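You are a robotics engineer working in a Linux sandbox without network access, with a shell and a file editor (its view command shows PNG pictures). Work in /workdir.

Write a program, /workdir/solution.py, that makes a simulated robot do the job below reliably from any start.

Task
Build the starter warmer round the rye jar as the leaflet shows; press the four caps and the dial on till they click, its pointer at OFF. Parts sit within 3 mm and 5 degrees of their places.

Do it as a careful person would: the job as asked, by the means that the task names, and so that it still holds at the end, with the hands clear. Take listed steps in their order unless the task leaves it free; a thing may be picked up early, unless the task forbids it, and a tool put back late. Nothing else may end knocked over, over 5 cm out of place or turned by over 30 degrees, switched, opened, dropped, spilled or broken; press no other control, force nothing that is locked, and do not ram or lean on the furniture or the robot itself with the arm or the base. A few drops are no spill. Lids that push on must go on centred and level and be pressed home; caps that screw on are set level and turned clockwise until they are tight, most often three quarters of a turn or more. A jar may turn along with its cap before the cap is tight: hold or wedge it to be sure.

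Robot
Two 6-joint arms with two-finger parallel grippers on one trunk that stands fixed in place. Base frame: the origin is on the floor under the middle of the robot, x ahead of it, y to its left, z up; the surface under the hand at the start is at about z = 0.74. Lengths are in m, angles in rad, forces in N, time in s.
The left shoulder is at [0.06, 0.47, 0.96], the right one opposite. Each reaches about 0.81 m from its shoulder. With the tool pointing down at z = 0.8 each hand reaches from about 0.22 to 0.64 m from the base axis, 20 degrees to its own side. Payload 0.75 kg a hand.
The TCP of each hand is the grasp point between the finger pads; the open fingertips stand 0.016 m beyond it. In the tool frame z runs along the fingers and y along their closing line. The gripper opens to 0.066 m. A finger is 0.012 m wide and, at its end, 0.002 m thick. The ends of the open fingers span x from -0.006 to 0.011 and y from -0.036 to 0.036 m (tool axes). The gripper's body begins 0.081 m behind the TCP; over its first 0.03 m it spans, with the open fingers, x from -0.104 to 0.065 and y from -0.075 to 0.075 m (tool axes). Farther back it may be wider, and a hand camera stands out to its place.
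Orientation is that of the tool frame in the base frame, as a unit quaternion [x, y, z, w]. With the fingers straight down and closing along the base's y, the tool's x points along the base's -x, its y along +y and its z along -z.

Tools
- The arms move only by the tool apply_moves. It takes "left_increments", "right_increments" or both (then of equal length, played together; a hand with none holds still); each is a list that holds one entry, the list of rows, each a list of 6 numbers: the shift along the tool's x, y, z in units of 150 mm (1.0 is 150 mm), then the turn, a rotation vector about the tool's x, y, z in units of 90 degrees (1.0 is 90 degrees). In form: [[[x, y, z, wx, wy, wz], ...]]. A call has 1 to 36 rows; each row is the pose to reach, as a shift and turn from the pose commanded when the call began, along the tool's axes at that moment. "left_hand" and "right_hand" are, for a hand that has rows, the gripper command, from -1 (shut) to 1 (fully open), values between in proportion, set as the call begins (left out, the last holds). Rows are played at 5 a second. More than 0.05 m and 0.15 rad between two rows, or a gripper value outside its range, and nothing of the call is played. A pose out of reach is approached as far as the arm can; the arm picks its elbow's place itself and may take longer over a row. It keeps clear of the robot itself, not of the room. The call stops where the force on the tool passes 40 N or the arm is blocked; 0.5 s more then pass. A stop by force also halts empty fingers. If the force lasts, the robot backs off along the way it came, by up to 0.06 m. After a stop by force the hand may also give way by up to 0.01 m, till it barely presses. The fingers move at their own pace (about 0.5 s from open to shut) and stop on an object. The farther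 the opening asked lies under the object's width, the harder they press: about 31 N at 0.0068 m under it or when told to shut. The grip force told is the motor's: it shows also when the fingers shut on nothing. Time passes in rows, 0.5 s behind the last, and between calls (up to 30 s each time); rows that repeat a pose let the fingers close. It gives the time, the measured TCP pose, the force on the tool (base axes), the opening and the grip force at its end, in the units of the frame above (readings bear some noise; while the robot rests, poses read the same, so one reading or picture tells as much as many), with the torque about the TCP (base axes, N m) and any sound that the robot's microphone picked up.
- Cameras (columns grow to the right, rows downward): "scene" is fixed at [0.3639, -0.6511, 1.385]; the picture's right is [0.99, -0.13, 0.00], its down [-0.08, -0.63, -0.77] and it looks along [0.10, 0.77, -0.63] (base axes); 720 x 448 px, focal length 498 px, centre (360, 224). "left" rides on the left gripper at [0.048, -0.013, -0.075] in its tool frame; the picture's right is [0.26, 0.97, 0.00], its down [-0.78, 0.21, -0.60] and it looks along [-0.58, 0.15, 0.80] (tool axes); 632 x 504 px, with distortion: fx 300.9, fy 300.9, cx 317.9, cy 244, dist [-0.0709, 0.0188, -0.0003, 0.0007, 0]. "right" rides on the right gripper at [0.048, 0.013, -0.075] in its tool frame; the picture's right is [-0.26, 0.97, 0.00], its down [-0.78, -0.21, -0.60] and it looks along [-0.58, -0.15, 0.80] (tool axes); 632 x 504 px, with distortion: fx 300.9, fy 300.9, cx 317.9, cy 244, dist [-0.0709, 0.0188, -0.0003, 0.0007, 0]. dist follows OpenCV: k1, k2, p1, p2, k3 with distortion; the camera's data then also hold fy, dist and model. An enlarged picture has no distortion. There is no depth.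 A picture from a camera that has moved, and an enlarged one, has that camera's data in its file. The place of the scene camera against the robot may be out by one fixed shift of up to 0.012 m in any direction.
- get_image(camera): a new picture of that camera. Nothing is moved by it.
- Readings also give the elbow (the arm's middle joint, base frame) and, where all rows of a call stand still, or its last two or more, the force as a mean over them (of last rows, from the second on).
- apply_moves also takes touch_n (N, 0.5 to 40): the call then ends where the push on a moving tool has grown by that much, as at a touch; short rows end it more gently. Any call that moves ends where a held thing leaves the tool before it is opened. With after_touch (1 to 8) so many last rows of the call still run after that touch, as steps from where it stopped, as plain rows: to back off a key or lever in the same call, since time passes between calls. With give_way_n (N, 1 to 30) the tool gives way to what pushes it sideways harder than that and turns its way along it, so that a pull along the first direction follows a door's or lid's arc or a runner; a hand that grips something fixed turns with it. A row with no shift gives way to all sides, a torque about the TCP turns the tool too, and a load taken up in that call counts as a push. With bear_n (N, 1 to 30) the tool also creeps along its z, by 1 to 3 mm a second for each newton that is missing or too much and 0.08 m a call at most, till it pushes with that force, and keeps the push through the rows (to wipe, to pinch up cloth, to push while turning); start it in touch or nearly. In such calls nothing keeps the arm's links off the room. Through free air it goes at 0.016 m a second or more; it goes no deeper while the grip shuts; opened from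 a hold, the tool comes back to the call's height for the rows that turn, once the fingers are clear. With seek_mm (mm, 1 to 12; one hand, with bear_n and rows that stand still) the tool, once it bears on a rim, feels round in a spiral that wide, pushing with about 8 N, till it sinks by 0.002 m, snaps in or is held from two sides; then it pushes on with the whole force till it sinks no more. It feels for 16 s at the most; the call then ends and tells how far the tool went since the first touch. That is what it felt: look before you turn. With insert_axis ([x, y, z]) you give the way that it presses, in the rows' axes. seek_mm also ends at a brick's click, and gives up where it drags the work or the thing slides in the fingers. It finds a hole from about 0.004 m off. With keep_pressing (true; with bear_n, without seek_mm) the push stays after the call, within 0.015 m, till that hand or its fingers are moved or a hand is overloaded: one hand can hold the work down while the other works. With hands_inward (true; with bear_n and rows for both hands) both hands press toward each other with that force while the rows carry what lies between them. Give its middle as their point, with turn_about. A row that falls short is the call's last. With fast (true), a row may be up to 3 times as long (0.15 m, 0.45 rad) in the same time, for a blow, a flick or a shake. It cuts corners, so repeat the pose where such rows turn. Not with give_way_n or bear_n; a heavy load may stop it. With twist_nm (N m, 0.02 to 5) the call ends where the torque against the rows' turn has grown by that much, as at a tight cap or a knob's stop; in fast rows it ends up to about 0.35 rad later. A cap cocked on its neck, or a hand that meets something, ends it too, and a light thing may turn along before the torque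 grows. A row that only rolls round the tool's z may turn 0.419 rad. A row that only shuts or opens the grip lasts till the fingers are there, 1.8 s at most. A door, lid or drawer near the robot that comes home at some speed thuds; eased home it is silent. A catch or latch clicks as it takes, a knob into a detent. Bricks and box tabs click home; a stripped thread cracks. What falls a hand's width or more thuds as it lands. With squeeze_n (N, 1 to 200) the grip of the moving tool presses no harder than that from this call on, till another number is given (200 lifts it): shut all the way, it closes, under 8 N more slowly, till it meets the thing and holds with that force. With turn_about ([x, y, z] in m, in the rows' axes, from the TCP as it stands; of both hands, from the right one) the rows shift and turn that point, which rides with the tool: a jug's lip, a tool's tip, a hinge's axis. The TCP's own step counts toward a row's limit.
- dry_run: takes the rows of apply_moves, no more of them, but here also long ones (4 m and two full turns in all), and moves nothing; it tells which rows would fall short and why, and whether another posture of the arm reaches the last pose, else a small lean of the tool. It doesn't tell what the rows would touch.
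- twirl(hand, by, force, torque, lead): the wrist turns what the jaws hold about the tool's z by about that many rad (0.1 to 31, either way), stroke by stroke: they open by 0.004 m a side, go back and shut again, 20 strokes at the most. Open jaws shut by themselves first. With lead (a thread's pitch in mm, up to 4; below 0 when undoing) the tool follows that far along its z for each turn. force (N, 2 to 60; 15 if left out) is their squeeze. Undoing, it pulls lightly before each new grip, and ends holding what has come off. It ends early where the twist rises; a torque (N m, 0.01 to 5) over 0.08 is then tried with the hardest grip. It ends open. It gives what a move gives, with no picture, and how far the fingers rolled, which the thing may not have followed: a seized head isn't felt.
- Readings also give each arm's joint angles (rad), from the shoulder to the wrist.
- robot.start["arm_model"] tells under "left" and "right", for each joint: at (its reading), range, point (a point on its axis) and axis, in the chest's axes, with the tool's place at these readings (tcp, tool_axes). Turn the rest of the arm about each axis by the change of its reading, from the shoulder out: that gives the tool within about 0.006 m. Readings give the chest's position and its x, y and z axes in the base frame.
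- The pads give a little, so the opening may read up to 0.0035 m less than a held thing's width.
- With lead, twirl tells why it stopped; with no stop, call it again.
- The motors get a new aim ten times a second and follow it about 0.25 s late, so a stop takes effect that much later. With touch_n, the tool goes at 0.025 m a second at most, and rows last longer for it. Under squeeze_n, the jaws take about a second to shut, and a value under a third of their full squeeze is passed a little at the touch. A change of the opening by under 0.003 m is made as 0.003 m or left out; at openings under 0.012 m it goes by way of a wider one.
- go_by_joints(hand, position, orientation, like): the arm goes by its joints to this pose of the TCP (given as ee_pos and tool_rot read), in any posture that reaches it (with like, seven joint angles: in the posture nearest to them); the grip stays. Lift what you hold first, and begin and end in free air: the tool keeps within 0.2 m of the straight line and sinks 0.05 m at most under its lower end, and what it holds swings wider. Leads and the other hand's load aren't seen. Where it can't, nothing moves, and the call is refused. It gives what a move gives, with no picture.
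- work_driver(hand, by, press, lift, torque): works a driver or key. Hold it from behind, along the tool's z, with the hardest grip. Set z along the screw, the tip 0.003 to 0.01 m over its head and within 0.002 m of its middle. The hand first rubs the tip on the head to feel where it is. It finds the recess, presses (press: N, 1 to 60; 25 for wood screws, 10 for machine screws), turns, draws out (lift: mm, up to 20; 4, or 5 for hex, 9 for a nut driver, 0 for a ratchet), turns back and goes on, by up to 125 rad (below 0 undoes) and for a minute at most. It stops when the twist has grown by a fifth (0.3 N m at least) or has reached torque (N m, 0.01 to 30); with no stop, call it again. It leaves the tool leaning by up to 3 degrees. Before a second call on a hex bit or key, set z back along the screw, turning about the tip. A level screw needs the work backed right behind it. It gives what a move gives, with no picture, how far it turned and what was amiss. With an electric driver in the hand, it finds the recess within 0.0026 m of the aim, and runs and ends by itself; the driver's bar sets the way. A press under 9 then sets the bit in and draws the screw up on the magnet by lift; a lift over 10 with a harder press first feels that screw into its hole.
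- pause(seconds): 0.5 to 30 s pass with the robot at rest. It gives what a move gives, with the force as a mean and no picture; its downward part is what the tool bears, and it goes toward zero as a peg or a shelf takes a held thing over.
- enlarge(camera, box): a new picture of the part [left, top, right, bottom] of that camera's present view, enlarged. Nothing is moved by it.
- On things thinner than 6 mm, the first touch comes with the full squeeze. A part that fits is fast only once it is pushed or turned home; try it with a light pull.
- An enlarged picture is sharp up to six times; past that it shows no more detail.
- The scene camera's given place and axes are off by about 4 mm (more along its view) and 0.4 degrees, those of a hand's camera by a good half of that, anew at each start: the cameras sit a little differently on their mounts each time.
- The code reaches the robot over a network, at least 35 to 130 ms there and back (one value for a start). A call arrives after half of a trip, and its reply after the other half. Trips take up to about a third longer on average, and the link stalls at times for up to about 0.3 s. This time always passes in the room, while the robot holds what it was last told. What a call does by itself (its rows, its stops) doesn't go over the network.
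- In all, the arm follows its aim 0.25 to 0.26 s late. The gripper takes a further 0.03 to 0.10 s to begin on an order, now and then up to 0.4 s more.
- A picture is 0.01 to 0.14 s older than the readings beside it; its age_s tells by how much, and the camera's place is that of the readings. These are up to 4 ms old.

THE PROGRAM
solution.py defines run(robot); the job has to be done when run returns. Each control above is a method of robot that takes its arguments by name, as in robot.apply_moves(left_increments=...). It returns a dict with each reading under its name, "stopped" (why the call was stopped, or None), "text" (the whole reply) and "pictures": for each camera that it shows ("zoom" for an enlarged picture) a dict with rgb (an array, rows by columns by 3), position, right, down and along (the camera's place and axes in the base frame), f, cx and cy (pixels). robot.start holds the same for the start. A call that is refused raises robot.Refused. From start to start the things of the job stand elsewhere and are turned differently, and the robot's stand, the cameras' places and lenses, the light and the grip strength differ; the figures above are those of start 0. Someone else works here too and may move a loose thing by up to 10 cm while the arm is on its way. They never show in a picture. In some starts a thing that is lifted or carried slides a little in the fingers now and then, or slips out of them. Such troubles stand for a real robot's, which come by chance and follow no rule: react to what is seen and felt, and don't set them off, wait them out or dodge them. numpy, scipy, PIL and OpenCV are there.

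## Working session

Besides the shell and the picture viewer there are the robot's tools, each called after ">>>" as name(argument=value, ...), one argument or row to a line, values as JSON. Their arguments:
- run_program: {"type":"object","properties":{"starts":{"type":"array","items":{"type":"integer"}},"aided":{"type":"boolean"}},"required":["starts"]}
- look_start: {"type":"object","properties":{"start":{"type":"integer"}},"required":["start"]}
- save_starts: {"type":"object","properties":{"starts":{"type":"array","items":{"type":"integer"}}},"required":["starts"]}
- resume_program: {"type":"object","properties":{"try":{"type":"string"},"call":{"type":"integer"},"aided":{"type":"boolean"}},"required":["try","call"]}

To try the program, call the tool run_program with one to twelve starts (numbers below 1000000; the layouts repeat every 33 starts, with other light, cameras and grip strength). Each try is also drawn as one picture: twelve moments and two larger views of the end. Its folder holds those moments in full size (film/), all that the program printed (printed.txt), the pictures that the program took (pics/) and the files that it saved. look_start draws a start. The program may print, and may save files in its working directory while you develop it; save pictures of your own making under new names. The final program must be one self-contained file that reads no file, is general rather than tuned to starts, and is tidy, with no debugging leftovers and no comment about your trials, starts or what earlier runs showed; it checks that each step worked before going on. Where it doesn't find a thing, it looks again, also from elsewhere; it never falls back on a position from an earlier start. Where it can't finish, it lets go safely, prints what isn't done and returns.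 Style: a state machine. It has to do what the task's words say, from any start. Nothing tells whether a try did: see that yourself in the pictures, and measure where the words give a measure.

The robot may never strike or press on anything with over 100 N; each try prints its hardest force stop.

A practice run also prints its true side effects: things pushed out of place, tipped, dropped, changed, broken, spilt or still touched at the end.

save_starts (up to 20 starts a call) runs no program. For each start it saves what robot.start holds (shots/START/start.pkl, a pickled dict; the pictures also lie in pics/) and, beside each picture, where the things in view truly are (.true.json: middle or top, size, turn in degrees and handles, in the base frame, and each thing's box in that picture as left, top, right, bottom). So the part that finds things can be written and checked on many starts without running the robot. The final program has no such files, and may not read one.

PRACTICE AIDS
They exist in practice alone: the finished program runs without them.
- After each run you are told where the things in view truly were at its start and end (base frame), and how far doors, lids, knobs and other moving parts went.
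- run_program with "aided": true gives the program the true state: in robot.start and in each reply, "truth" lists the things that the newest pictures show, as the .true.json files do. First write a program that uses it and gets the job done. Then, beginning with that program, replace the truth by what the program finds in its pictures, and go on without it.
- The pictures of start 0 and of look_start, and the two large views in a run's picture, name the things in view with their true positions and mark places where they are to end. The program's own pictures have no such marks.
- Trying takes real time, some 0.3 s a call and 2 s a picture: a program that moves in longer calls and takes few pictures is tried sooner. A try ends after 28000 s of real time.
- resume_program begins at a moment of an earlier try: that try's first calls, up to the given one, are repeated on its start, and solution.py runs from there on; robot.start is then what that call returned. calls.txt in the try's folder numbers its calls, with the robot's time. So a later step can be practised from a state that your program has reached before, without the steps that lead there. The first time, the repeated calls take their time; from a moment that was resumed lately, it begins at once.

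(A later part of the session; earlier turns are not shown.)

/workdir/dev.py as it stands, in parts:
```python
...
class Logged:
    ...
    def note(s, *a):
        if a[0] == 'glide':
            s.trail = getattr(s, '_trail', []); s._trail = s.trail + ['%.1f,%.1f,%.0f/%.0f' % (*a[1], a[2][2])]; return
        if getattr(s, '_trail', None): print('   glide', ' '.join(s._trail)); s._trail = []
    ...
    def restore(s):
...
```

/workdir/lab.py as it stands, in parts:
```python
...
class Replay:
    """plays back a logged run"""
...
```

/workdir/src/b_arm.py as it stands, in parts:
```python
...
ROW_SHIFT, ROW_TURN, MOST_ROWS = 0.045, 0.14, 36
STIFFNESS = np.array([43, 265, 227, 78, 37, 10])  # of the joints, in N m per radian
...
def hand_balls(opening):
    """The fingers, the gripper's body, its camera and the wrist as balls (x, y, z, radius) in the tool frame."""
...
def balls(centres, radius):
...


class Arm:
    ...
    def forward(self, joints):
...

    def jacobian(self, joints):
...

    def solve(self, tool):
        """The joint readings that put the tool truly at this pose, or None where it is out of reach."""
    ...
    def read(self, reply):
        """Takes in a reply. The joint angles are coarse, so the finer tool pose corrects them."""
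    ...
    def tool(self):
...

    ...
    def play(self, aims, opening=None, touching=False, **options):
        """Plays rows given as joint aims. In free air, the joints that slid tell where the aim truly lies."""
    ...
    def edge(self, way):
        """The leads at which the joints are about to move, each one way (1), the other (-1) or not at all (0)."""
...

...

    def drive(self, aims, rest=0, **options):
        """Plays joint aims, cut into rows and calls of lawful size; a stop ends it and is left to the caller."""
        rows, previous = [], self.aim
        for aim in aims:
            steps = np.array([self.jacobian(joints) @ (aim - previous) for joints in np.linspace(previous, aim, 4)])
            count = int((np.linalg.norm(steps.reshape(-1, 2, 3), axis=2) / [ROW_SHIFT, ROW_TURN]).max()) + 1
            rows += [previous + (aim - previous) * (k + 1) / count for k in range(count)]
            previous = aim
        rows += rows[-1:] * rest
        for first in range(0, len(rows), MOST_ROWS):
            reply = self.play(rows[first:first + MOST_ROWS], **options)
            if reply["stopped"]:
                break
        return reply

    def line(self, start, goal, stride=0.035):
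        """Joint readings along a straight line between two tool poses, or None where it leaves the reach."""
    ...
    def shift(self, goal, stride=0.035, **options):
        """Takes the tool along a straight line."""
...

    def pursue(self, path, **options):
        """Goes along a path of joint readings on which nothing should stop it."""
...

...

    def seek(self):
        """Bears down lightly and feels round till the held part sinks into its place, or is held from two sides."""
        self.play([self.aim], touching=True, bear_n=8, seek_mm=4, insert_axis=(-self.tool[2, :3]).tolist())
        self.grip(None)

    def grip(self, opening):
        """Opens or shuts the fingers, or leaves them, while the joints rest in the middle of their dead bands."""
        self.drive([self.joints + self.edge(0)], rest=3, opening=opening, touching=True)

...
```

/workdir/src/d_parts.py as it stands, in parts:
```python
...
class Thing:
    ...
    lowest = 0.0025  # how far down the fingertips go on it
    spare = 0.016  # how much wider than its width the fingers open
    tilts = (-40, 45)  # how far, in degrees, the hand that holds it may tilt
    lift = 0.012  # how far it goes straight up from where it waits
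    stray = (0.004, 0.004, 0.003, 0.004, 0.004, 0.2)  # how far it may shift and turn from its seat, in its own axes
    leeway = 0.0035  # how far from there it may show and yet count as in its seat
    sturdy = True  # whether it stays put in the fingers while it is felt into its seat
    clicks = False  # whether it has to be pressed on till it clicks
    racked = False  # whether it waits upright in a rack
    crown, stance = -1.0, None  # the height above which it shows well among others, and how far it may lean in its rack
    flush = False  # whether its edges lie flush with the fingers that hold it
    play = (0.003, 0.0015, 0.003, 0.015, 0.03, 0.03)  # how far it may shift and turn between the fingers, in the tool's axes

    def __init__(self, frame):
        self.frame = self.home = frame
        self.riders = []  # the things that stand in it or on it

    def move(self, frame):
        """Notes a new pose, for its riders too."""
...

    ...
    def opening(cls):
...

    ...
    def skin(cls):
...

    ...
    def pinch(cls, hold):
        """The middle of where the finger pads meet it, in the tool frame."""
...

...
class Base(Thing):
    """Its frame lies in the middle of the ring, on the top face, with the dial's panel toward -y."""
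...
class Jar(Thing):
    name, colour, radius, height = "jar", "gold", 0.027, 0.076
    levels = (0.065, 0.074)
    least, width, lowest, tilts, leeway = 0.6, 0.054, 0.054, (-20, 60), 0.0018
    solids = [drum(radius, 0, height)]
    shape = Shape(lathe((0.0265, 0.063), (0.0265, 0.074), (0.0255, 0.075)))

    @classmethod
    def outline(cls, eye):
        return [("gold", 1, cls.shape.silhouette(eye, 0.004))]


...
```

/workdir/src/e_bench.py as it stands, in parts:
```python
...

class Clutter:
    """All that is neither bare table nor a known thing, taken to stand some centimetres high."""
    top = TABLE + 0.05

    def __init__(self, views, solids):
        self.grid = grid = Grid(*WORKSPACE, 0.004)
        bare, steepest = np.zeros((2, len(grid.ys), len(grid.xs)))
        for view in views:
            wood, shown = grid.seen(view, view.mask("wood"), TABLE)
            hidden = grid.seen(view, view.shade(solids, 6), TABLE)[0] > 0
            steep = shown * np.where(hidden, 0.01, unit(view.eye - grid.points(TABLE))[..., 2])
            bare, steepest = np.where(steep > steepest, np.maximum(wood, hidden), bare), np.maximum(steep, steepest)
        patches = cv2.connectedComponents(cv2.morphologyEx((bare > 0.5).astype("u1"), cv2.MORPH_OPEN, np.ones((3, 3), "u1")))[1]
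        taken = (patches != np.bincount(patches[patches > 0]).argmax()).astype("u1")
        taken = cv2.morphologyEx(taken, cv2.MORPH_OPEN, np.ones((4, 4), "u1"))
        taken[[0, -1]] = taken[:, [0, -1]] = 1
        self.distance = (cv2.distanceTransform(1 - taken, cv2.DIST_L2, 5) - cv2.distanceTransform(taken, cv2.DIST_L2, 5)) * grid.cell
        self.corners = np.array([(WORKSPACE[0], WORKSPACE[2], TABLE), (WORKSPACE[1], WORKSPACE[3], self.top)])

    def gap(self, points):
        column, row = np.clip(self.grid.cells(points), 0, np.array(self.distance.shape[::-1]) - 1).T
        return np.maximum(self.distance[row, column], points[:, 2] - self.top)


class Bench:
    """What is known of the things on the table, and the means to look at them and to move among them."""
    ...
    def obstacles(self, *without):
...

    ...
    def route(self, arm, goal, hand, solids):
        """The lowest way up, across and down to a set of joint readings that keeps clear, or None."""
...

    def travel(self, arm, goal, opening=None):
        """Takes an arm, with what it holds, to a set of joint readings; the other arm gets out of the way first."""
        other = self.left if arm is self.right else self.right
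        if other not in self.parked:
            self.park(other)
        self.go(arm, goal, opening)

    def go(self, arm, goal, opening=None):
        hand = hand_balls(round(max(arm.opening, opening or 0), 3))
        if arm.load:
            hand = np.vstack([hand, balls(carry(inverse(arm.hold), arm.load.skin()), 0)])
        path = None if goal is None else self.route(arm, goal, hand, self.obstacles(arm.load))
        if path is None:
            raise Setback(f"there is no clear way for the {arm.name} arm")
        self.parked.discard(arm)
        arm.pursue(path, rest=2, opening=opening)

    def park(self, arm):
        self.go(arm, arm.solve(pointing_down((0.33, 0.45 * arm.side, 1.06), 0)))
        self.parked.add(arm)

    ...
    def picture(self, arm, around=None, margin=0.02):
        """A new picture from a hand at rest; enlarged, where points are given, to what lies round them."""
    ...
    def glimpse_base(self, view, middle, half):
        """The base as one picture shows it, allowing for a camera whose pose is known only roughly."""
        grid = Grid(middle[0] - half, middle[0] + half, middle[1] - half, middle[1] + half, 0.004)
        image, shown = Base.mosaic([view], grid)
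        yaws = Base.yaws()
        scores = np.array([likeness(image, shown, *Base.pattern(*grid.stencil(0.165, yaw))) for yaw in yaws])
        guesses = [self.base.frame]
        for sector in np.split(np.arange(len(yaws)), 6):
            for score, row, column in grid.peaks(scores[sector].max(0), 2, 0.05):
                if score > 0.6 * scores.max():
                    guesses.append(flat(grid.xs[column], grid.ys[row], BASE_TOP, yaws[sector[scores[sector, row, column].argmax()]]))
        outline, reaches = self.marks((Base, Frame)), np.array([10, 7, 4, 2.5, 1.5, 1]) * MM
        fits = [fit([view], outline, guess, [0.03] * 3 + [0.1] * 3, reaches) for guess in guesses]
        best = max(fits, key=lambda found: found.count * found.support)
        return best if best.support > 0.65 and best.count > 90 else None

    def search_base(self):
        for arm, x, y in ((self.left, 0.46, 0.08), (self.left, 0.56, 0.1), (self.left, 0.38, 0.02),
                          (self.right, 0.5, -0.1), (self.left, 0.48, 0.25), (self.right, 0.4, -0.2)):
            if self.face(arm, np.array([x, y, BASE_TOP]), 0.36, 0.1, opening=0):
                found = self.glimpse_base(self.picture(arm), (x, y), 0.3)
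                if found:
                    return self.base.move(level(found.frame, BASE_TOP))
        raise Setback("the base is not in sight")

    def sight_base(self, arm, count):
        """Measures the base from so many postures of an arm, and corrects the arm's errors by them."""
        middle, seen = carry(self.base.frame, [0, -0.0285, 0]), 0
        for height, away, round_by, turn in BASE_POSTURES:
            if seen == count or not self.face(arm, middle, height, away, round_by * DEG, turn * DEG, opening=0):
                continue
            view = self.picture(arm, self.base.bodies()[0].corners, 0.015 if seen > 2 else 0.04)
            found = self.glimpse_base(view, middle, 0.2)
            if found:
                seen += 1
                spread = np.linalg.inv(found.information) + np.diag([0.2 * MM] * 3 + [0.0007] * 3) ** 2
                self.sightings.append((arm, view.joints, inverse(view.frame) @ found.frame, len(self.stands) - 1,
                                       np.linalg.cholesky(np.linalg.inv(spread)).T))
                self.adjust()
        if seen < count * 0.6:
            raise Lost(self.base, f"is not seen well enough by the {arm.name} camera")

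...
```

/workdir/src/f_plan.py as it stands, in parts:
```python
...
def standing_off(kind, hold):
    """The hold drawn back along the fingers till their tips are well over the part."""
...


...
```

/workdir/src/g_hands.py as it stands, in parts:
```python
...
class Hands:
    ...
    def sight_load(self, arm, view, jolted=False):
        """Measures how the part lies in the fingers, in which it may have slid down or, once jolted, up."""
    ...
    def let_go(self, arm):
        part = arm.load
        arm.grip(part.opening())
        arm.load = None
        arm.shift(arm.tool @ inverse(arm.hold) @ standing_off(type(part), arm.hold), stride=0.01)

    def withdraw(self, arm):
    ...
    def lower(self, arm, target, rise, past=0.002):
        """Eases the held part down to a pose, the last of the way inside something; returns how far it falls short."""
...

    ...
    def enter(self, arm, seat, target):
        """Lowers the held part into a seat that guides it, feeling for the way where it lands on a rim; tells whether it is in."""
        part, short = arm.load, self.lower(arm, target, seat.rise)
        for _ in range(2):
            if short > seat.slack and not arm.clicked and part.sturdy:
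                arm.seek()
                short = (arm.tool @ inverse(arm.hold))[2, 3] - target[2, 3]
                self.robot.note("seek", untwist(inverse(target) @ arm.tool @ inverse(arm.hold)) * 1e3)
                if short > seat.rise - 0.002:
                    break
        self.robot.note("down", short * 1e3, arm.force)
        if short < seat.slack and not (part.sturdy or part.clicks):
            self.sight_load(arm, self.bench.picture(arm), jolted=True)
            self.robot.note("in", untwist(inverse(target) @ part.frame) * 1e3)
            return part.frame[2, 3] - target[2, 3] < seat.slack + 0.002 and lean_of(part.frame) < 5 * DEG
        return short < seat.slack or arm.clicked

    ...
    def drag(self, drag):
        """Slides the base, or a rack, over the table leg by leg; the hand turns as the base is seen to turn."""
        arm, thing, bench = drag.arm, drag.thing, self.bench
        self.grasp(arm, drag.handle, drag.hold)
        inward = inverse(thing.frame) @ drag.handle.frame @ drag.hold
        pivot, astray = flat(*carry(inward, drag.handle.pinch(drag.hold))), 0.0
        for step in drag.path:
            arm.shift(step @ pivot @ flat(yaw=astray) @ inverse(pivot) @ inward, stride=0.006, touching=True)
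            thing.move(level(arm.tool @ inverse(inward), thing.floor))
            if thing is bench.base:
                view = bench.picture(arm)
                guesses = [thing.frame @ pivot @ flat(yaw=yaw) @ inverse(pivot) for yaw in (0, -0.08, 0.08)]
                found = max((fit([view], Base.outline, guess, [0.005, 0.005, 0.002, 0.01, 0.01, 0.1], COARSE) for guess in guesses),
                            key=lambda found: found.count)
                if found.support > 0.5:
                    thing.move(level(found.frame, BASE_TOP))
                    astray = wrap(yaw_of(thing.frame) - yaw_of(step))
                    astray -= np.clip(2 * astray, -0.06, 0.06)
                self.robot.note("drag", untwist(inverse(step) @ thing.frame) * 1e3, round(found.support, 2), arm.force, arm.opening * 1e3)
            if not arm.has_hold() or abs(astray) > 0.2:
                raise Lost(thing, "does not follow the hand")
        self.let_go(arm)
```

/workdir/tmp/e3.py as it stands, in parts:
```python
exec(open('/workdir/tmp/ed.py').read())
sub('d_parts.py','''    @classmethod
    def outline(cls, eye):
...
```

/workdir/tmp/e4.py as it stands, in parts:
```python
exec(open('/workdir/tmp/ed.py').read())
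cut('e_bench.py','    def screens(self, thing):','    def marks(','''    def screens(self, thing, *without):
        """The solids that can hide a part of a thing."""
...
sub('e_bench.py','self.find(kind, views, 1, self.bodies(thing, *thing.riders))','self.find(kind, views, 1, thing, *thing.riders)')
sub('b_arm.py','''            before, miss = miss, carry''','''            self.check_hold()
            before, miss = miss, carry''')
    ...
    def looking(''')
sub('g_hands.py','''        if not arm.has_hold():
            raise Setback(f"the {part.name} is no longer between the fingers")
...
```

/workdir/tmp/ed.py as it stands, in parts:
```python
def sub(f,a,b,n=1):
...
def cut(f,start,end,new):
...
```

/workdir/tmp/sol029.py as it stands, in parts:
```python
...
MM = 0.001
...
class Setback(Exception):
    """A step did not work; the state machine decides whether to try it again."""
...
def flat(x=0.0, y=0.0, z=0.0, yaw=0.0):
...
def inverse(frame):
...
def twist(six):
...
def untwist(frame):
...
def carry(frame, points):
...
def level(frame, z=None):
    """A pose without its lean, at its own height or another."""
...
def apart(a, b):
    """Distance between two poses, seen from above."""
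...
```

```bash
cd /workdir && cat > tmp/k10.py <<'E'
exec(open('/workdir/lab.py').read())
for run,k,side in (('032_start45',385,'left'),('036_start78',440,'left'),('036_start78',491,'left'),('036_start80',379,'left'),('036_start84',347,'right')):
    r=Replay(run);L=r.log;b=Bench(r);a=getattr(b,side);a.read(L[k-1][2]);q0=a.joints
    aim=q0+np.array([0,-.028,-.004,0,0,0]);T=a.forward(aim)
    print(run,k,q0.round(3))
    for row in L[k][1][side+'_increments'][0][:8]:
        G=T@twist(np.array(row)*([.15]*3+[np.pi/2]*3));q=a.solve(G)
        print('    ',None if q is None else q.round(3),G[:3,3].round(3))
    a.read(L[k][2]);print('   end',a.joints.round(3),L[k][2]['text'].split('\n')[-3:][0][:100])
E
python3 tmp/k10.py; grep -c . runs/036_start78/trace.txt; tail -8 runs/036_start78/trace.txt | cut -c1-200
```

```text
032_start45 385 [ 0.717  1.115  0.858 -0.958  0.387  1.276]
     [ 0.717  1.047  0.863 -0.888  0.407  1.202] [0.65  0.037 0.851]
     [ 0.718  1.001  0.866 -0.814  0.434  1.122] [0.649 0.037 0.876]
     [ 0.718  1.001  0.866 -0.814  0.434  1.122] [0.649 0.037 0.876]
     [ 0.783  0.982  0.907 -0.858  0.56   1.255] [0.618 0.029 0.865]
     [ 0.848  0.962  0.948 -0.901  0.687  1.389] [0.586 0.024 0.857]
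     [ 0.914  0.943  0.988 -0.945  0.814  1.523] [0.554 0.022 0.854]
     [ 0.979  0.923  1.029 -0.989  0.941  1.657] [0.523 0.022 0.856]
     [ 1.044  0.904  1.07  -1.032  1.068  1.791] [0.492 0.025 0.861]
   end [ 1.108  0.967  1.104 -1.089  1.176  1.962] left joints allow a turn about the tool's z of: [4.887, -1.047]
036_start78 440 [ 0.728  1.121  0.833 -0.92   0.442  1.26 ]
     [ 0.728  1.044  0.839 -0.844  0.47   1.178] [0.647 0.038 0.855]
     [ 0.728  0.995  0.823 -0.771  0.505  1.095] [0.648 0.036 0.89 ]
     [ 0.728  0.953  0.805 -0.699  0.548  1.013] [0.647 0.037 0.919]
     [ 0.728  0.921  0.769 -0.631  0.601  0.932] [0.646 0.037 0.948]
     [ 0.728  0.899  0.713 -0.568  0.664  0.855] [0.645 0.037 0.977]
     [ 0.729  0.892  0.63  -0.51   0.74   0.779] [0.644 0.037 1.006]
     [ 0.729  0.892  0.63  -0.51   0.74   0.779] [0.644 0.037 1.006]
     [ 0.757  0.86   0.69  -0.533  0.832  0.9  ] [0.623 0.042 0.992]
   end [ 0.728  1.097  0.82  -0.73   0.547  1.042] chest axes: [[1.0, 0.0, 0.0], [0.0, 1.0, 0.0], [0.0, 0.0, 1.0]]
036_start78 491 [ 0.731  1.133  0.857 -1.169  0.414  1.517]
     [ 0.731  1.053  0.867 -1.073  0.43   1.415] [0.652 0.038 0.854]
     [ 0.731  1.     0.871 -0.982  0.455  1.314] [0.651 0.038 0.883]
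     [ 0.731  0.955  0.845 -0.89   0.487  1.211] [0.652 0.037 0.919]
     [ 0.731  0.918  0.819 -0.8    0.528  1.109] [0.651 0.037 0.948]
     [ 0.731  0.89   0.774 -0.716  0.58   1.011] [0.65  0.037 0.977]
     [ 0.732  0.874  0.708 -0.639  0.643  0.917] [0.649 0.037 1.006]
     [ 0.732  0.874  0.708 -0.639  0.643  0.917] [0.649 0.037 1.006]
     [ 0.76   0.847  0.759 -0.655  0.748  1.027] [0.629 0.043 0.991]
   end [ 0.733  1.104  0.853 -0.937  0.489  1.252] chest axes: [[1.0, 0.0, 0.0], [0.0, 1.0, 0.0], [0.0, 0.0, 1.0]]
036_start80 379 [ 0.683  1.081  0.782  0.136  0.539 -0.185]
     [ 0.683  1.022  0.765  0.127  0.589 -0.172] [0.609 0.006 0.858]
     [ 0.683  0.989  0.745  0.12   0.642 -0.164] [0.608 0.006 0.883]
     [ 0.683  0.989  0.745  0.12   0.642 -0.164] [0.608 0.006 0.883]
     [ 0.748  0.943  0.839 -0.031  0.656  0.082] [ 0.576 -0.004  0.873]
     [ 0.813  0.896  0.932 -0.183  0.671  0.327] [ 0.545 -0.01   0.866]
     [ 0.878  0.85   1.026 -0.335  0.685  0.573] [ 0.515 -0.013  0.863]
     [ 0.943  0.803  1.12  -0.486  0.7    0.819] [ 0.487 -0.015  0.863]
     [ 1.007  0.757  1.214 -0.638  0.714  1.065] [ 0.459 -0.016  0.865]
   end [ 1.071  0.784  1.324 -0.869  0.674  1.41 ] left joints allow a turn about the tool's z of: [4.363, -1.571]
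036_start84 347 [ 0.621  1.09   0.773 -0.143  0.524  0.19 ]
     [ 0.621  1.031  0.754 -0.133  0.576  0.176] [ 0.656 -0.062  0.859]
     [ 0.621  0.998  0.734 -0.126  0.629  0.168] [ 0.655 -0.062  0.884]
     [ 0.621  0.998  0.734 -0.126  0.629  0.168] [ 0.655 -0.062  0.884]
     [ 0.633  0.958  0.813 -0.045  0.653  0.009] [ 0.632 -0.057  0.874]
     [ 0.646  0.917  0.892  0.036  0.677 -0.15 ] [ 0.607 -0.053  0.866]
     [ 0.658  0.877  0.97   0.117  0.701 -0.309] [ 0.58  -0.049  0.859]
     [ 0.67   0.837  1.049  0.199  0.725 -0.469] [ 0.553 -0.046  0.854]
     [ 0.682  0.797  1.127  0.28   0.75  -0.628] [ 0.525 -0.044  0.85 ]
   end [ 0.778  0.572  1.765  0.977  0.878 -2.009] right joints allow a turn about the tool's z of: [5.061, -1.047]
180
   sight jar [ 0.4  0.3  0.6 -0.3  0.3  1.9] 0.85 39
   grip [  3.2  -0.2   1.2  60.2 -29.4 -12.8] 52.5
   [725 868.8s] stopped in row 5 (left hand): the arm was blocked; the commanded pose is now the measured one
Setback: the left arm was stopped: stopped in row 5 (left hand): the arm was blocked; the commanded pose is now the measured one.
@725 869s recover
   hold [  1.5  -0.6  -0.8  -7.8 -71.3  46.8] 0.95 37
Setback: the left arm cannot reach [0.651 0.037 0.806].
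@742 883s recover
```

```bash
cd /workdir && cat exp/r_job.py build.py; tail -n +435 runs/036_start78/calls.txt | head -8 | cut -c1-150
cat > exp/r_lift.py <<'E'
LIMIT=6
def dev_run(robot):
    job,name=robot.restore();arm=job.bench.left;arm.read(robot.start);arm.aim=arm.joints+np.array([0,-.028,-.004,0,0,0])
    def show(r): print(round(r['time_s'],1),arm.joints.round(3),'lead',((arm.aim-arm.joints)*1e3).round(0),arm.tool[:3,3].round(3),arm.force,r['stopped'])
    q=arm.joints
    for up in (0.03,0.03,0.03,0.06,0.06,0.09,0.09,0.12,0.12,0.12,0.18,0.18):
        show(arm.drive([q+np.array([0,-.028-up,-.004,0,up*.3,0])],touching=True))
E
python3 build.py exp/r_lift.py; echo /workdir/runs/036_start78/ck_416.pkl > resume.txt
```

```text
LIMIT=6
def dev_run(robot):
    # the long log goes to a file; only setbacks and the end are printed
    import builtins
    out=open('trace.txt','w');real=builtins.print
    def both(*a,**k):
        real(*a,**k,file=out,flush=True)
        t=' '.join(map(str,a))
        if t.startswith(('Setback','Not done','The warmer','While','Traceback','REFUSED')) or 'Error' in t or 'thud' in t: real('@%d'%(robot.offset+len(robot.log)-1),t[-500:] if 'Error' in t else t[:130])
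    globals()['print']=both
    job,name=robot.restore() or (Job(robot),'calibrate')
    try: job.run(getattr(job,name))
    except EOFError: pass
import sys,glob
src=''.join(open(f).read() for f in sorted(glob.glob('/workdir/src/*.py')))
if sys.argv[1]!='final':
    src+=open('/workdir/dev.py').read()+'\n'+open(sys.argv[1]).read()
open('/workdir/solution.py','w').write(src)
compile(src,'solution.py','exec'); print(len(src.split('\n')),'lines')
435 575.8 s apply_moves
436 576.5 s apply_moves
437 576.6 s enlarge
438 578.2 s apply_moves
439 579.2 s apply_moves
440 580.9 s apply_moves
441 582.9 s apply_moves
442 583.0 s get_image
2398 lines
```

>>> resume_program(
  try="036_start78",
  call=439,
)

```text
start 78: the program ran to its end; ended at 589 s after 12 calls; force stops 0; side effects: sw jar is still touched; picture: runs/037_start78/film.png
truly, at the start (base frame, m): warmer base middle [0.473, 0.025, 0.762], turned -90.0 degrees; heat plate middle [0.306, 0.016, 0.746], turned 97.0 degrees; rye starter jar middle [0.643, 0.033, 0.778], turned 157.0 degrees; corner post middle [0.467, 0.292, 0.813], turned -89.0 degrees; corner post middle [0.517, 0.293, 0.813], turned -89.0 degrees; warmer pane middle [0.55, 0.182, 0.794], turned -84.0 degrees; corner post middle [0.567, 0.293, 0.813], turned -89.0 degrees; warmer pane middle [0.595, 0.187, 0.794], turned -84.0 degrees; corner post middle [0.617, 0.293, 0.813], turned -89.0 degrees; warmer pane middle [0.64, 0.191, 0.794], turned -84.0 degrees; top frame middle [0.492, -0.189, 0.744], turned -18.0 degrees; warmer lid middle [0.597, -0.341, 0.755], turned 127.0 degrees; post cap middle [0.32, -0.047, 0.746], turned 147.0 degrees; post cap middle [0.307, -0.105, 0.746], turned 120.0 degrees; post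 cap middle [0.386, -0.108, 0.746], turned -153.0 degrees; post cap middle [0.373, -0.173, 0.746], turned 135.0 degrees
truly, at the end (base frame, m): warmer base middle [0.341, 0.02, 0.762], turned -2.0 degrees; heat plate middle [0.342, 0.048, 0.779], turned 64.0 degrees; rye starter jar middle [0.653, 0.034, 0.865], turned 159.0 degrees; corner post middle [0.467, 0.292, 0.813], turned -89.0 degrees; warmer pane middle [0.47, 0.171, 0.794], turned -83.0 degrees; corner post middle [0.517, 0.293, 0.813], turned -89.0 degrees; warmer pane middle [0.514, 0.176, 0.794], turned -83.0 degrees; corner post middle [0.567, 0.293, 0.813], turned -89.0 degrees; warmer pane middle [0.559, 0.182, 0.794], turned -83.0 degrees; corner post middle [0.617, 0.293, 0.813], turned -89.0 degrees; warmer pane middle [0.604, 0.187, 0.794], turned -83.0 degrees; top frame middle [0.492, -0.189, 0.744], turned -18.0 degrees; warmer lid middle [0.597, -0.341, 0.755], turned 127.0 degrees; post cap middle [0.397, -0.282, 0.746], turned 117.0 degrees; post cap middle [0.307, -0.105, 0.746], turned 120.0 degrees; post cap middle [0.296, -0.165, 0.746], turned -138.0 degrees
579.9 [ 0.728  1.104  0.836 -0.925  0.457  1.264] lead [ -0. -40.  -6.   5.  -6.  -3.] [0.645 0.039 0.821] [ 5.6 -4.4 -5.8] None
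580.7 [ 0.728  1.103  0.836 -0.925  0.459  1.264] lead [ -0. -40.  -6.   5.  -8.  -4.] [0.646 0.04  0.822] [ 5.1 -4.6 -6.2] None
581.5 [ 0.728  1.102  0.836 -0.925  0.459  1.264] lead [ -0. -39.  -7.   5.  -8.  -4.] [0.646 0.04  0.822] [ 5.2 -4.2 -5.8] None
582.3 [ 0.728  1.071  0.836 -0.927  0.463  1.262] lead [ -0. -38.  -6.   7.  -3.  -2.] [0.649 0.038 0.845] [ 6.  -5.6 -6.2] None
583.1 [ 0.728  1.07   0.837 -0.927  0.463  1.262] lead [ -0. -36.  -8.   7.  -3.  -2.] [0.649 0.038 0.845] [ 5.8 -5.2 -5.3] None
583.8 [ 0.728  1.047  0.837 -0.923  0.475  1.258] lead [ -1. -43.  -8.   3.  -6.   2.] [0.65  0.038 0.861] [ 1.5 -1.3 -4.1] None
584.6 [ 0.728  1.046  0.836 -0.923  0.475  1.258] lead [ -1. -42.  -7.   3.  -6.   2.] [0.65  0.038 0.862] [ 2.7 -3.2 -5.1] None
585.4 [ 0.728  1.011  0.836 -0.908  0.479  1.246] lead [ -1. -37.  -7. -12.  -1.  14.] [0.652 0.036 0.886] [ 5.  -5.  -5.5] None
586.2 [ 0.728  1.01   0.836 -0.904  0.478  1.244] lead [ -1. -36.  -7. -16.  -1.  16.] [0.652 0.036 0.887] [ 5.  -4.7 -6. ] None
587.0 [ 0.728  1.009  0.838 -0.904  0.477  1.244] lead [ -1. -35.  -8. -16.   0.  16.] [0.652 0.036 0.887] [ 4.9 -5.7 -4.3] None
587.7 [ 0.729  0.995  0.835 -0.906  0.501  1.244] lead [ -1. -81.  -6. -14.  -5.  16.] [0.653 0.039 0.896] [ 5.3 -5.6 -7.7] None
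588.5 [ 0.729  0.995  0.834 -0.906  0.501  1.244] lead [ -1. -81.  -4. -14.  -5.  16.] [0.653 0.039 0.897] [ 4.9 -6.2 -8.2] None
```

```bash
cd /workdir && python3 - <<'E'
import pickle
L=pickle.load(open('runs/037_start78/log.pkl','rb'))
for i in (9,11,12): print(L[i][1]);print('\n'.join(l for l in L[i][2]['text'].split('\n') if not l.startswith(('right','chest'))));print()
E
```

```text
{'left_increments': [[[0.0, 0.0, 0.0, 0.0, 0.0, 0.0]]]}
time_s: 586.2
left_ee_pos: [0.6524, 0.0383, 0.8846]
left_tool_rot: [0.056, 0.868, -0.111, 0.48]
left_wrist_force: [5.0, -4.7, -6.0]
left_mean force: [4.88, -4.77, -5.22]
left_ft_torque: [0.0, -0.05, -0.09]
left_opening: 0.0525
left_grasp_force: 27.1
left_joint angles: [0.728, 1.011, 0.0, 0.836, -0.904, 0.478, 1.244]
left_elbow: [0.2731, 0.2798, 1.069]
left joints allow a turn about the tool's z of: [4.189, -1.745]

{'left_increments': [[[-0.24935462856424304, -0.029015516460450162, -0.13175404067374932, 0.002912752744759654, -0.029143069750509662, -0.014222811079481203]]]}
time_s: 587.7
left_ee_pos: [0.6536, 0.0414, 0.8944]
left_tool_rot: [0.05, 0.868, -0.106, 0.483]
left_wrist_force: [5.3, -5.6, -7.7]
left_ft_torque: [0.0, -0.02, -0.04]
left_opening: 0.0525
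left_grasp_force: 27.0
left_joint angles: [0.728, 0.995, 0.0, 0.836, -0.906, 0.501, 1.244]
left_elbow: [0.2719, 0.281, 1.073]
left joints allow a turn about the tool's z of: [4.189, -1.745]

{'left_increments': [[[0.0, 0.0, 0.0, 0.0, 0.0, 0.0]]]}
time_s: 588.5
left_ee_pos: [0.6538, 0.0413, 0.8952]
left_tool_rot: [0.05, 0.867, -0.106, 0.484]
left_wrist_force: [4.9, -6.2, -8.2]
left_mean force: [6.01, -5.66, -8.31]
left_ft_torque: [-0.02, -0.08, -0.06]
left_opening: 0.0525
left_grasp_force: 27.1
left_joint angles: [0.728, 0.995, 0.0, 0.834, -0.906, 0.501, 1.244]
left_elbow: [0.2719, 0.2811, 1.0741]
left joints allow a turn about the tool's z of: [4.189, -1.745]
```

View /workdir/runs/037_start78/film.png

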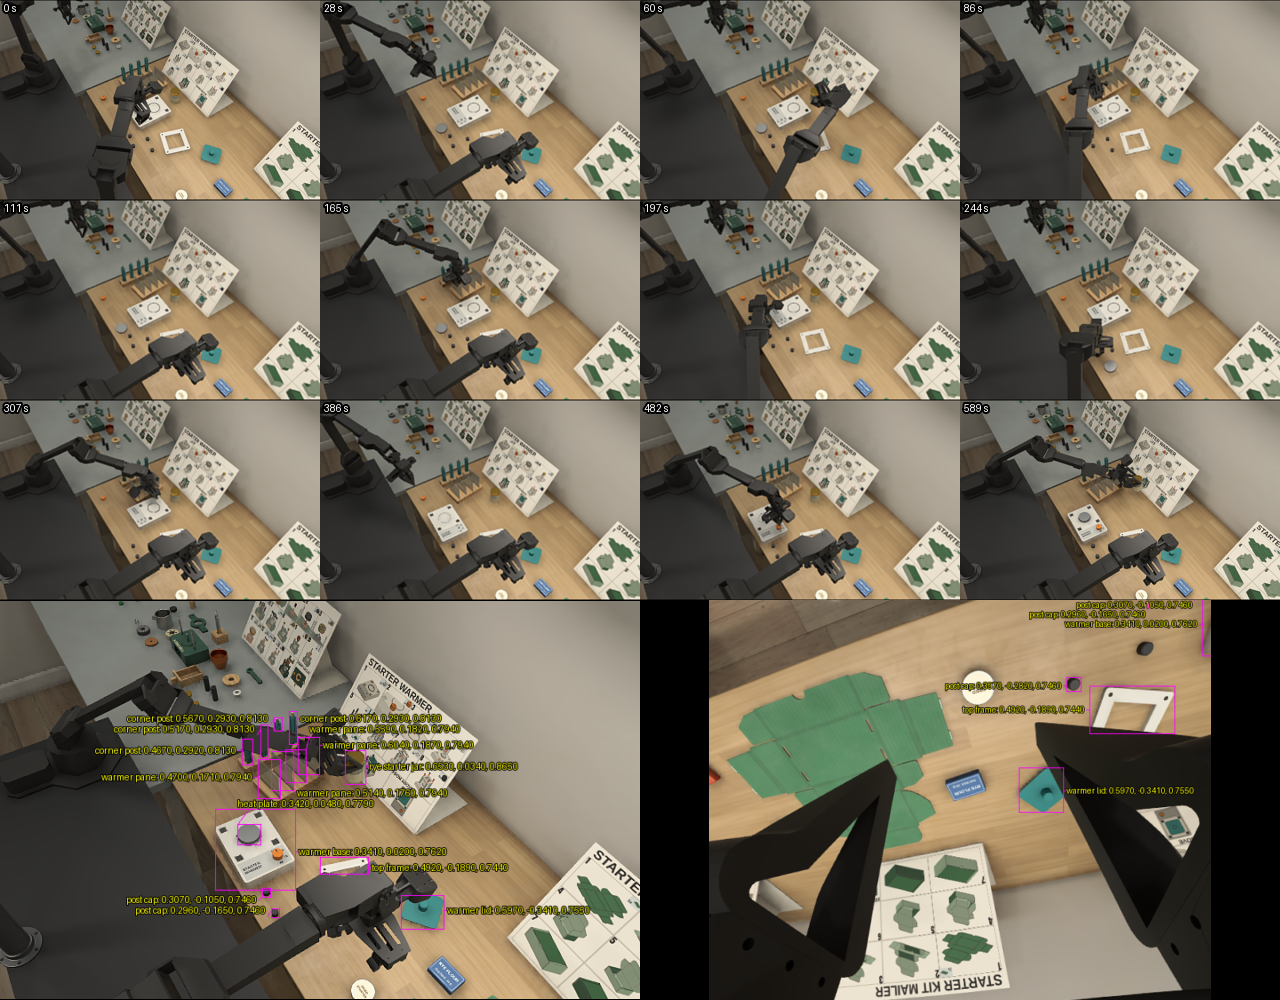

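```bash
cd /workdir && cat > exp/r_lift.py <<'E'
LIMIT=6
def dev_run(robot):
    job,name=robot.restore();arm=job.bench.left;arm.read(robot.start);arm.aim=arm.joints+np.array([0,-.028,-.004,0,0,0])
    def show(r): print(round(r['time_s'],1),arm.joints.round(3),'lead',((arm.aim-arm.joints)*1e3).round(0),arm.tool[:3,3].round(3),arm.force,r['stopped'] and r['stopped'][:50])
    q=arm.joints
    for up,bend in ((0.06,0),(0.06,0),(0.09,0),(0.11,0),(0.13,0),(0.15,0),(0.17,0),(0.17,0),(0.17,.04),(0.17,.08),(0.2,.12),(0.23,.16),(0.26,.2),(0.3,.2),(0.34,.2),(0.38,.2)):
        show(arm.drive([q+np.array([0,-.028-up,-.004+bend,0,up*.3,0])],touching=True))
E
python3 build.py exp/r_lift.py
```

```text
2398 lines
```

>>> resume_program(
  try="036_start78",
  call=439,
)

```text
start 78: the program ran to its end; ended at 601 s after 16 calls; force stops 0; side effects: sw jar is still touched; picture: runs/038_start78/film.png
truly, at the start (base frame, m): warmer base middle [0.473, 0.025, 0.762], turned -90.0 degrees; heat plate middle [0.306, 0.016, 0.746], turned 97.0 degrees; rye starter jar middle [0.643, 0.033, 0.778], turned 157.0 degrees; corner post middle [0.467, 0.292, 0.813], turned -89.0 degrees; corner post middle [0.517, 0.293, 0.813], turned -89.0 degrees; warmer pane middle [0.55, 0.182, 0.794], turned -84.0 degrees; corner post middle [0.567, 0.293, 0.813], turned -89.0 degrees; warmer pane middle [0.595, 0.187, 0.794], turned -84.0 degrees; corner post middle [0.617, 0.293, 0.813], turned -89.0 degrees; warmer pane middle [0.64, 0.191, 0.794], turned -84.0 degrees; top frame middle [0.492, -0.189, 0.744], turned -18.0 degrees; warmer lid middle [0.597, -0.341, 0.755], turned 127.0 degrees; post cap middle [0.32, -0.047, 0.746], turned 147.0 degrees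; post cap middle [0.307, -0.105, 0.746], turned 120.0 degrees; post cap middle [0.386, -0.108, 0.746], turned -153.0 degrees; post cap middle [0.373, -0.173, 0.746], turned 135.0 degrees
truly, at the end (base frame, m): warmer base middle [0.341, 0.02, 0.762], turned -2.0 degrees; heat plate middle [0.342, 0.048, 0.779], turned 64.0 degrees; rye starter jar middle [0.634, 0.062, 0.952], turned 162.0 degrees; corner post middle [0.467, 0.292, 0.813], turned -89.0 degrees; warmer pane middle [0.47, 0.171, 0.794], turned -83.0 degrees; corner post middle [0.517, 0.293, 0.813], turned -89.0 degrees; warmer pane middle [0.514, 0.176, 0.794], turned -83.0 degrees; corner post middle [0.567, 0.293, 0.813], turned -89.0 degrees; warmer pane middle [0.559, 0.182, 0.794], turned -83.0 degrees; corner post middle [0.617, 0.293, 0.813], turned -89.0 degrees; warmer pane middle [0.604, 0.187, 0.794], turned -83.0 degrees; top frame middle [0.492, -0.189, 0.744], turned -18.0 degrees; warmer lid middle [0.597, -0.341, 0.755], turned 127.0 degrees; post cap middle [0.397, -0.282, 0.746], turned 117.0 degrees; post cap middle [0.307, -0.105, 0.746], turned 120.0 degrees; post cap middle [0.296, -0.165, 0.746], turned -138.0 degrees
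is now the measured one
588.1 [ 0.728  1.091  0.819 -0.9    0.504  1.245] lead [0. 0. 0. 0. 0. 0.] [0.648 0.044 0.833] [-2.1  1.2 -1.2] stopped in row 3 (left hand): the arm was blocked;
   [424 589.6s] stopped in row 3 (left hand): the arm was blocked; the commanded pose is now the measured one
589.6 [ 0.727  1.088  0.831 -0.916  0.49   1.259] lead [0. 0. 0. 0. 0. 0.] [0.648 0.044 0.832] [-0.3  1.2 -0.6] stopped in row 3 (left hand): the arm was blocked;
   [425 591.0s] stopped in row 3 (left hand): the arm was blocked; the commanded pose is now the measured one
591.0 [ 0.727  1.084  0.885 -0.935  0.485  1.283] lead [0. 0. 0. 0. 0. 0.] [0.64  0.051 0.814] [ 1.9 -1.4 -2.5] stopped in row 3 (left hand): the arm was blocked;
   [426 592.5s] stopped in row 3 (left hand): the arm was blocked; the commanded pose is now the measured one
592.5 [ 0.726  1.068  0.918 -0.925  0.483  1.269] lead [0. 0. 0. 0. 0. 0.] [0.636 0.054 0.811] [-2.8  2.2  3.4] stopped in row 3 (left hand): the arm was blocked;
   [427 594.0s] stopped in row 3 (left hand): the arm was blocked; the commanded pose is now the measured one
594.0 [ 0.728  1.057  0.93  -0.927  0.508  1.272] lead [0. 0. 0. 0. 0. 0.] [0.634 0.059 0.812] [-2.1  0.9  2.9] stopped in row 3 (left hand): the arm was blocked;
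   [428 595.5s] stopped in row 3 (left hand): the arm was blocked; the commanded pose is now the measured one
595.5 [ 0.728  1.022  0.986 -0.922  0.506  1.262] lead [0. 0. 0. 0. 0. 0.] [0.627 0.064 0.813] [-1.5  1.4 -1.6] stopped in row 3 (left hand): the arm was blocked;
   [429 597.0s] stopped in row 3 (left hand): the arm was blocked; the commanded pose is now the measured one
597.0 [ 0.728  0.989  1.02  -0.936  0.52   1.28 ] lead [0. 0. 0. 0. 0. 0.] [0.625 0.07  0.822] [ 1.  -0.4 -1.9] stopped in row 3 (left hand): the arm was blocked;
   [430 598.5s] stopped in row 3 (left hand): the arm was blocked; the commanded pose is now the measured one
598.5 [ 0.729  0.964  1.021 -0.895  0.53   1.236] lead [0. 0. 0. 0. 0. 0.] [0.625 0.069 0.836] [-5.   3.8 -0.6] stopped in row 3 (left hand): the arm was blocked;
   [431 600.3s] stopped in row 4 (left hand): the arm was blocked; the commanded pose is now the measured one
600.3 [ 0.727  0.885  1.034 -0.923  0.535  1.266] lead [0. 0. 0. 0. 0. 0.] [0.631 0.069 0.887] [-3.   2.3 -0.4] stopped in row 4 (left hand): the arm was blocked;
601.4 [ 0.728  0.744  1.035 -0.922  0.543  1.263] lead [ -0. -31.  -6.   2.  13.  -2.] [0.633 0.068 0.984] [ 5.4 -5.  -4.1] None
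```

```bash
cd /workdir && grep -v "^   \[" runs/038_start78/printed.txt | head -8 | cut -c1-170
```

```text
579.9 [ 0.728  1.115  0.841 -0.927  0.459  1.264] lead [ -0. -81. -12.   7.   1.  -4.] [0.643 0.041 0.811] [ 10.3  -9.2 -11.3] None
580.7 [ 0.728  1.114  0.841 -0.923  0.461  1.262] lead [ -0. -81. -12.   3.  -1.  -2.] [0.643 0.042 0.811] [ 10.1  -9.3 -11.7] None
581.9 [ 0.727  1.114  0.841 -0.933  0.469  1.273] lead [0. 0. 0. 0. 0. 0.] [0.644 0.044 0.812] [ 2.6 -1.8 -1.7] stopped in row 1 (left hand): the arm was blocked;
583.6 [ 0.728  1.104  0.826 -0.895  0.482  1.237] lead [0. 0. 0. 0. 0. 0.] [0.646 0.042 0.822] [ 0.8 -0.8 -1.8] stopped in row 3 (left hand): the arm was blocked;
585.1 [ 0.728  1.1    0.827 -0.916  0.483  1.256] lead [0. 0. 0. 0. 0. 0.] [0.647 0.043 0.826] [ 0.1 -0.7 -0.6] stopped in row 3 (left hand): the arm was blocked;
586.6 [ 0.725  1.095  0.825 -0.906  0.487  1.243] lead [0. 0. 0. 0. 0. 0.] [0.648 0.044 0.829] [-0.3 -0.1 -1.5] stopped in row 3 (left hand): the arm was blocked;
588.1 [ 0.728  1.091  0.819 -0.9    0.504  1.245] lead [0. 0. 0. 0. 0. 0.] [0.648 0.044 0.833] [-2.1  1.2 -1.2] stopped in row 3 (left hand): the arm was blocked;
589.6 [ 0.727  1.088  0.831 -0.916  0.49   1.259] lead [0. 0. 0. 0. 0. 0.] [0.648 0.044 0.832] [-0.3  1.2 -0.6] stopped in row 3 (left hand): the arm was blocked;
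```

```bash
cd /workdir && cp -r src bak/src_036
cat > tmp/e11.py <<'E'
exec(open('/workdir/tmp/ed.py').read())
# seek with a known aim afterwards
cut('b_arm.py','    def seek(self):','    def grip(self, opening):','''    def seek(self, width):
        """Bears down lightly and feels round till the held part sinks into its place, or is held from two sides.

        Where that ends without a stop, the aim is unknown; a further touch sets it back to the readings.
        """
        down = (-self.tool[2, :3]).tolist()
        if not self.play([self.aim], touching=True, bear_n=8, seek_mm=width / MM, insert_axis=down)["stopped"]:
            levers = -self.jacobian(self.joints + self.offsets)[2]
            self.aim = self.joints + self.edge(np.clip(8 * levers, -1, 1)) + 8 * levers / STIFFNESS
            self.play([self.aim + 8 * levers / STIFFNESS], touching=True, touch_n=1)
        self.grip(None)

''')
# slow rise when stretched
sub('b_arm.py','''            count = int((np.linalg.norm(steps.reshape(-1, 2, 3), axis=2) / [ROW_SHIFT, ROW_TURN]).max()) + 1
''','''            count = int(max((np.linalg.norm(steps.reshape(-1, 2, 3), axis=2) / [ROW_SHIFT, ROW_TURN]).max(),
                            (previous[1] - aim[1]) / self.fastest_rise(previous))) + 1
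''')
sub('b_arm.py','''    def drive(self, aims, rest=0, **options):''','''    def fastest_rise(self, joints):
        """How far the shoulder may rise in a row: stretched far, above all with a heavy load, it stalls when hurried."""
        reach = np.linalg.norm(self.forward(joints)[:2, 3] - self.shoulder[:2])
        return np.interp(reach + 0.08 * bool(self.load and self.load.heavy), (0.68, 0.72, 0.78), (ROW_TURN, 0.04, 0.01))

    def drive(self, aims, rest=0, **options):''')
sub('d_parts.py','''    racked = False  #''','''    heavy = False  # whether it strains a stretched arm
    racked = False  #''')
sub('d_parts.py','''    least, width, lowest, tilts, leeway = 0.6, 0.054, 0.054, (-20, 60), 0.0018''','''    least, width, lowest, tilts, leeway, heavy = 0.6, 0.054, 0.054, (-20, 60), 0.0018, True''')
# fingers move only on arrival
cut('e_bench.py','    def travel(self, arm, goal, opening=None):','    def park(self, arm):','''    def travel(self, arm, goal, opening=None):
        """Takes an arm to a set of joint readings, and sets its fingers there; the other arm gets out of the way first."""
        other = self.left if arm is self.right else self.right
        if other not in self.parked:
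            self.park(other)
        self.go(arm, goal)
        if opening is not None and abs(opening - arm.opening) > 0.0015:
            arm.grip(opening)

    def go(self, arm, goal):
        hand = hand_balls(round(arm.opening, 3))
        if arm.load:
            hand = np.vstack([hand, balls(carry(inverse(arm.hold), arm.load.skin()), 0)])
        path = None if goal is None else self.route(arm, goal, hand, self.obstacles(arm.load))
        if path is None:
            raise Setback(f"there is no clear way for the {arm.name} arm")
        self.parked.discard(arm)
        arm.pursue(path, rest=2)

''')
sub('g_hands.py','''        part = arm.load
        arm.grip(part.opening())
        arm.load = None
        arm.shift(arm.tool @ inverse(arm.hold) @ standing_off(type(part), arm.hold), stride=0.01)
''','''        """Opens the fingers and draws them back till they are clear of the part."""
        part = arm.load
        clear = arm.tool @ inverse(arm.hold) @ standing_off(type(part), arm.hold)
        arm.grip(part.opening())
        arm.load = None
        arm.shift(clear, stride=0.01)
''')
# the way in
cut('g_hands.py','''        part, short = arm.load, self.lower(arm, target, seat.rise)
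        for _ in range(2):''','''        self.robot.note("down"''','''        part, short = arm.load, self.lower(arm, target, seat.rise)
        if short > seat.slack and part.sturdy and part.racked:
            arm.grip(None)
            self.sight_load(arm, self.bench.picture(arm), jolted=True)
            short = self.lower(arm, target, seat.rise)
            self.robot.note("again", short * 1e3)
        for width in (0.002, 0.004):
            if short > seat.slack and not arm.clicked and part.sturdy:
                arm.seek(width)
                short = (arm.tool @ inverse(arm.hold))[2, 3] - target[2, 3]
                self.robot.note("seek", untwist(inverse(target) @ arm.tool @ inverse(arm.hold)) * 1e3)
''')
# glare
sub('e_bench.py','''        best = max(fits, key=lambda found: found.count * found.support)
        return best if best.support > 0.65 and best.count > 90 else None
''','''        return max(fits, key=lambda found: found.count * found.support)
''')
sub('e_bench.py','''                found = self.glimpse_base(self.picture(arm), (x, y), 0.3)
                if found:
''','''                found = self.glimpse_base(self.picture(arm), (x, y), 0.3)
                if found.support > 0.4 and not is_base(found):
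                    view = self.picture(arm, carry(found.frame, Base.solids[0].corners), 0.04)
                    found = self.glimpse_base(view, found.frame[:2, 3], 0.2)
                if is_base(found):
''')
sub('e_bench.py','''    def search_base(self):
''','''    def search_base(self):
        """Looks for the base from place after place; what is lost in glare often shows in an enlarged picture."""
''')
sub('e_bench.py','''            found = self.glimpse_base(view, middle, 0.2)
            if found:
''','''            found = self.glimpse_base(view, middle, 0.2)
            if is_base(found):
''')
sub('e_bench.py','''class Clutter:''','''def is_base(found):
    return found.support > 0.65 and found.count > 90


class Clutter:''')
sub('e_bench.py','"""The base as one picture shows it, allowing','"""What is most like the base in one picture, allowing')
# drags that allow for the arm's give
cut('g_hands.py','''        pivot, astray = flat(*carry(inward''','''            thing.move(level(arm.tool @ inverse(inward), thing.floor))''','''        pivot, astray, give = flat(*carry(inward, drag.handle.pinch(drag.hold))), 0.0, np.zeros(2)
        for count, step in enumerate(drag.path + drag.path[-1:] * 2 * (thing is bench.base)):
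            goal = step @ pivot @ flat(yaw=astray) @ inverse(pivot) @ inward
            if count >= len(drag.path) and apart(arm.tool, goal) < 0.004:
                break
            goal = goal if arm.line(arm.tool, flat(*give) @ goal) is None else flat(*give) @ goal
            arm.shift(goal, stride=0.006, touching=True)
''')
sub('g_hands.py','''            if thing is bench.base:
                view = bench.picture(arm)
''','''            if thing is bench.base:
                give = 0.8 * np.clip(goal[:2, 3] - arm.tool[:2, 3], -0.02, 0.02)
                view = bench.picture(arm)
''')
sub('g_hands.py','''"""Slides the base, or a rack, over the table leg by leg; the hand turns as the base is seen to turn."""''','''"""Slides the base, or a rack, over the table leg by leg.

        The hand turns as the base is seen to turn, and aims ahead by as much as the arm gives under its pull.
        """''')
E
cat tmp/ed.py; python3 tmp/e11.py && sed -n '/def enter/,/def land/p;/def drag/,$p' src/g_hands.py; grep -n "opening=" src/*.py | grep -v "def "
```

```text
def sub(f,a,b,n=1):
    s=open('/workdir/src/'+f).read(); assert s.count(a)>=1,(f,a)
    if n: assert s.count(a)==n,(f,a,s.count(a))
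    open('/workdir/src/'+f,'w').write(s.replace(a,b))
def cut(f,start,end,new):
    s=open('/workdir/src/'+f).read(); assert s.count(start)==1,(f,start,s.count(start)); i=s.index(start); j=s.index(end,i+1) if end else len(s)
    open('/workdir/src/'+f,'w').write(s[:i]+new+s[j:])
    def enter(self, arm, seat, target):
        """Lowers the held part into a seat that guides it, feeling for the way where it lands on a rim; tells whether it is in."""
        part, short = arm.load, self.lower(arm, target, seat.rise)
        if short > seat.slack and part.sturdy and part.racked:
            arm.grip(None)
            self.sight_load(arm, self.bench.picture(arm), jolted=True)
            short = self.lower(arm, target, seat.rise)
            self.robot.note("again", short * 1e3)
        for width in (0.002, 0.004):
            if short > seat.slack and not arm.clicked and part.sturdy:
                arm.seek(width)
                short = (arm.tool @ inverse(arm.hold))[2, 3] - target[2, 3]
                self.robot.note("seek", untwist(inverse(target) @ arm.tool @ inverse(arm.hold)) * 1e3)
        self.robot.note("down", short * 1e3, arm.force)
        if short < seat.slack and not (part.sturdy or part.clicks):
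            self.sight_load(arm, self.bench.picture(arm), jolted=True)
            self.robot.note("in", untwist(inverse(target) @ part.frame) * 1e3)
            return part.frame[2, 3] - target[2, 3] < seat.slack + 0.002 and lean_of(part.frame) < 5 * DEG
        return short < seat.slack or arm.clicked

    def land(self, arm, target):
    def drag(self, drag):
        """Slides the base, or a rack, over the table leg by leg.

        The hand turns as the base is seen to turn, and aims ahead by as much as the arm gives under its pull.
        """
        arm, thing, bench = drag.arm, drag.thing, self.bench
        self.grasp(arm, drag.handle, drag.hold)
        inward = inverse(thing.frame) @ drag.handle.frame @ drag.hold
        pivot, astray, give = flat(*carry(inward, drag.handle.pinch(drag.hold))), 0.0, np.zeros(2)
        for count, step in enumerate(drag.path + drag.path[-1:] * 2 * (thing is bench.base)):
            goal = step @ pivot @ flat(yaw=astray) @ inverse(pivot) @ inward
            if count >= len(drag.path) and apart(arm.tool, goal) < 0.004:
                break
            goal = goal if arm.line(arm.tool, flat(*give) @ goal) is None else flat(*give) @ goal
            arm.shift(goal, stride=0.006, touching=True)
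            thing.move(level(arm.tool @ inverse(inward), thing.floor))
            if thing is bench.base:
                give = 0.8 * np.clip(goal[:2, 3] - arm.tool[:2, 3], -0.02, 0.02)
                view = bench.picture(arm)
                guesses = [thing.frame @ pivot @ flat(yaw=yaw) @ inverse(pivot) for yaw in (0, -0.08, 0.08)]
                found = max((fit([view], Base.outline, guess, [0.005, 0.005, 0.002, 0.01, 0.01, 0.1], COARSE) for guess in guesses),
                            key=lambda found: found.count)
                if found.support > 0.5:
                    thing.move(level(found.frame, BASE_TOP))
                    astray = wrap(yaw_of(thing.frame) - yaw_of(step))
                    astray -= np.clip(2 * astray, -0.06, 0.06)
                self.robot.note("drag", untwist(inverse(step) @ thing.frame) * 1e3, round(found.support, 2), arm.force, arm.opening * 1e3)
            if not arm.has_hold() or abs(astray) > 0.2:
                raise Lost(thing, "does not follow the hand")
        self.let_go(arm)
src/b_arm.py:278:        self.drive([self.joints + self.edge(0)], rest=3, opening=opening, touching=True)
src/e_bench.py:200:            if self.face(arm, np.array([x, y, BASE_TOP]), 0.36, 0.1, opening=0):
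src/e_bench.py:213:            if seen == count or not self.face(arm, middle, height, away, round_by * DEG, turn * DEG, opening=0):
```

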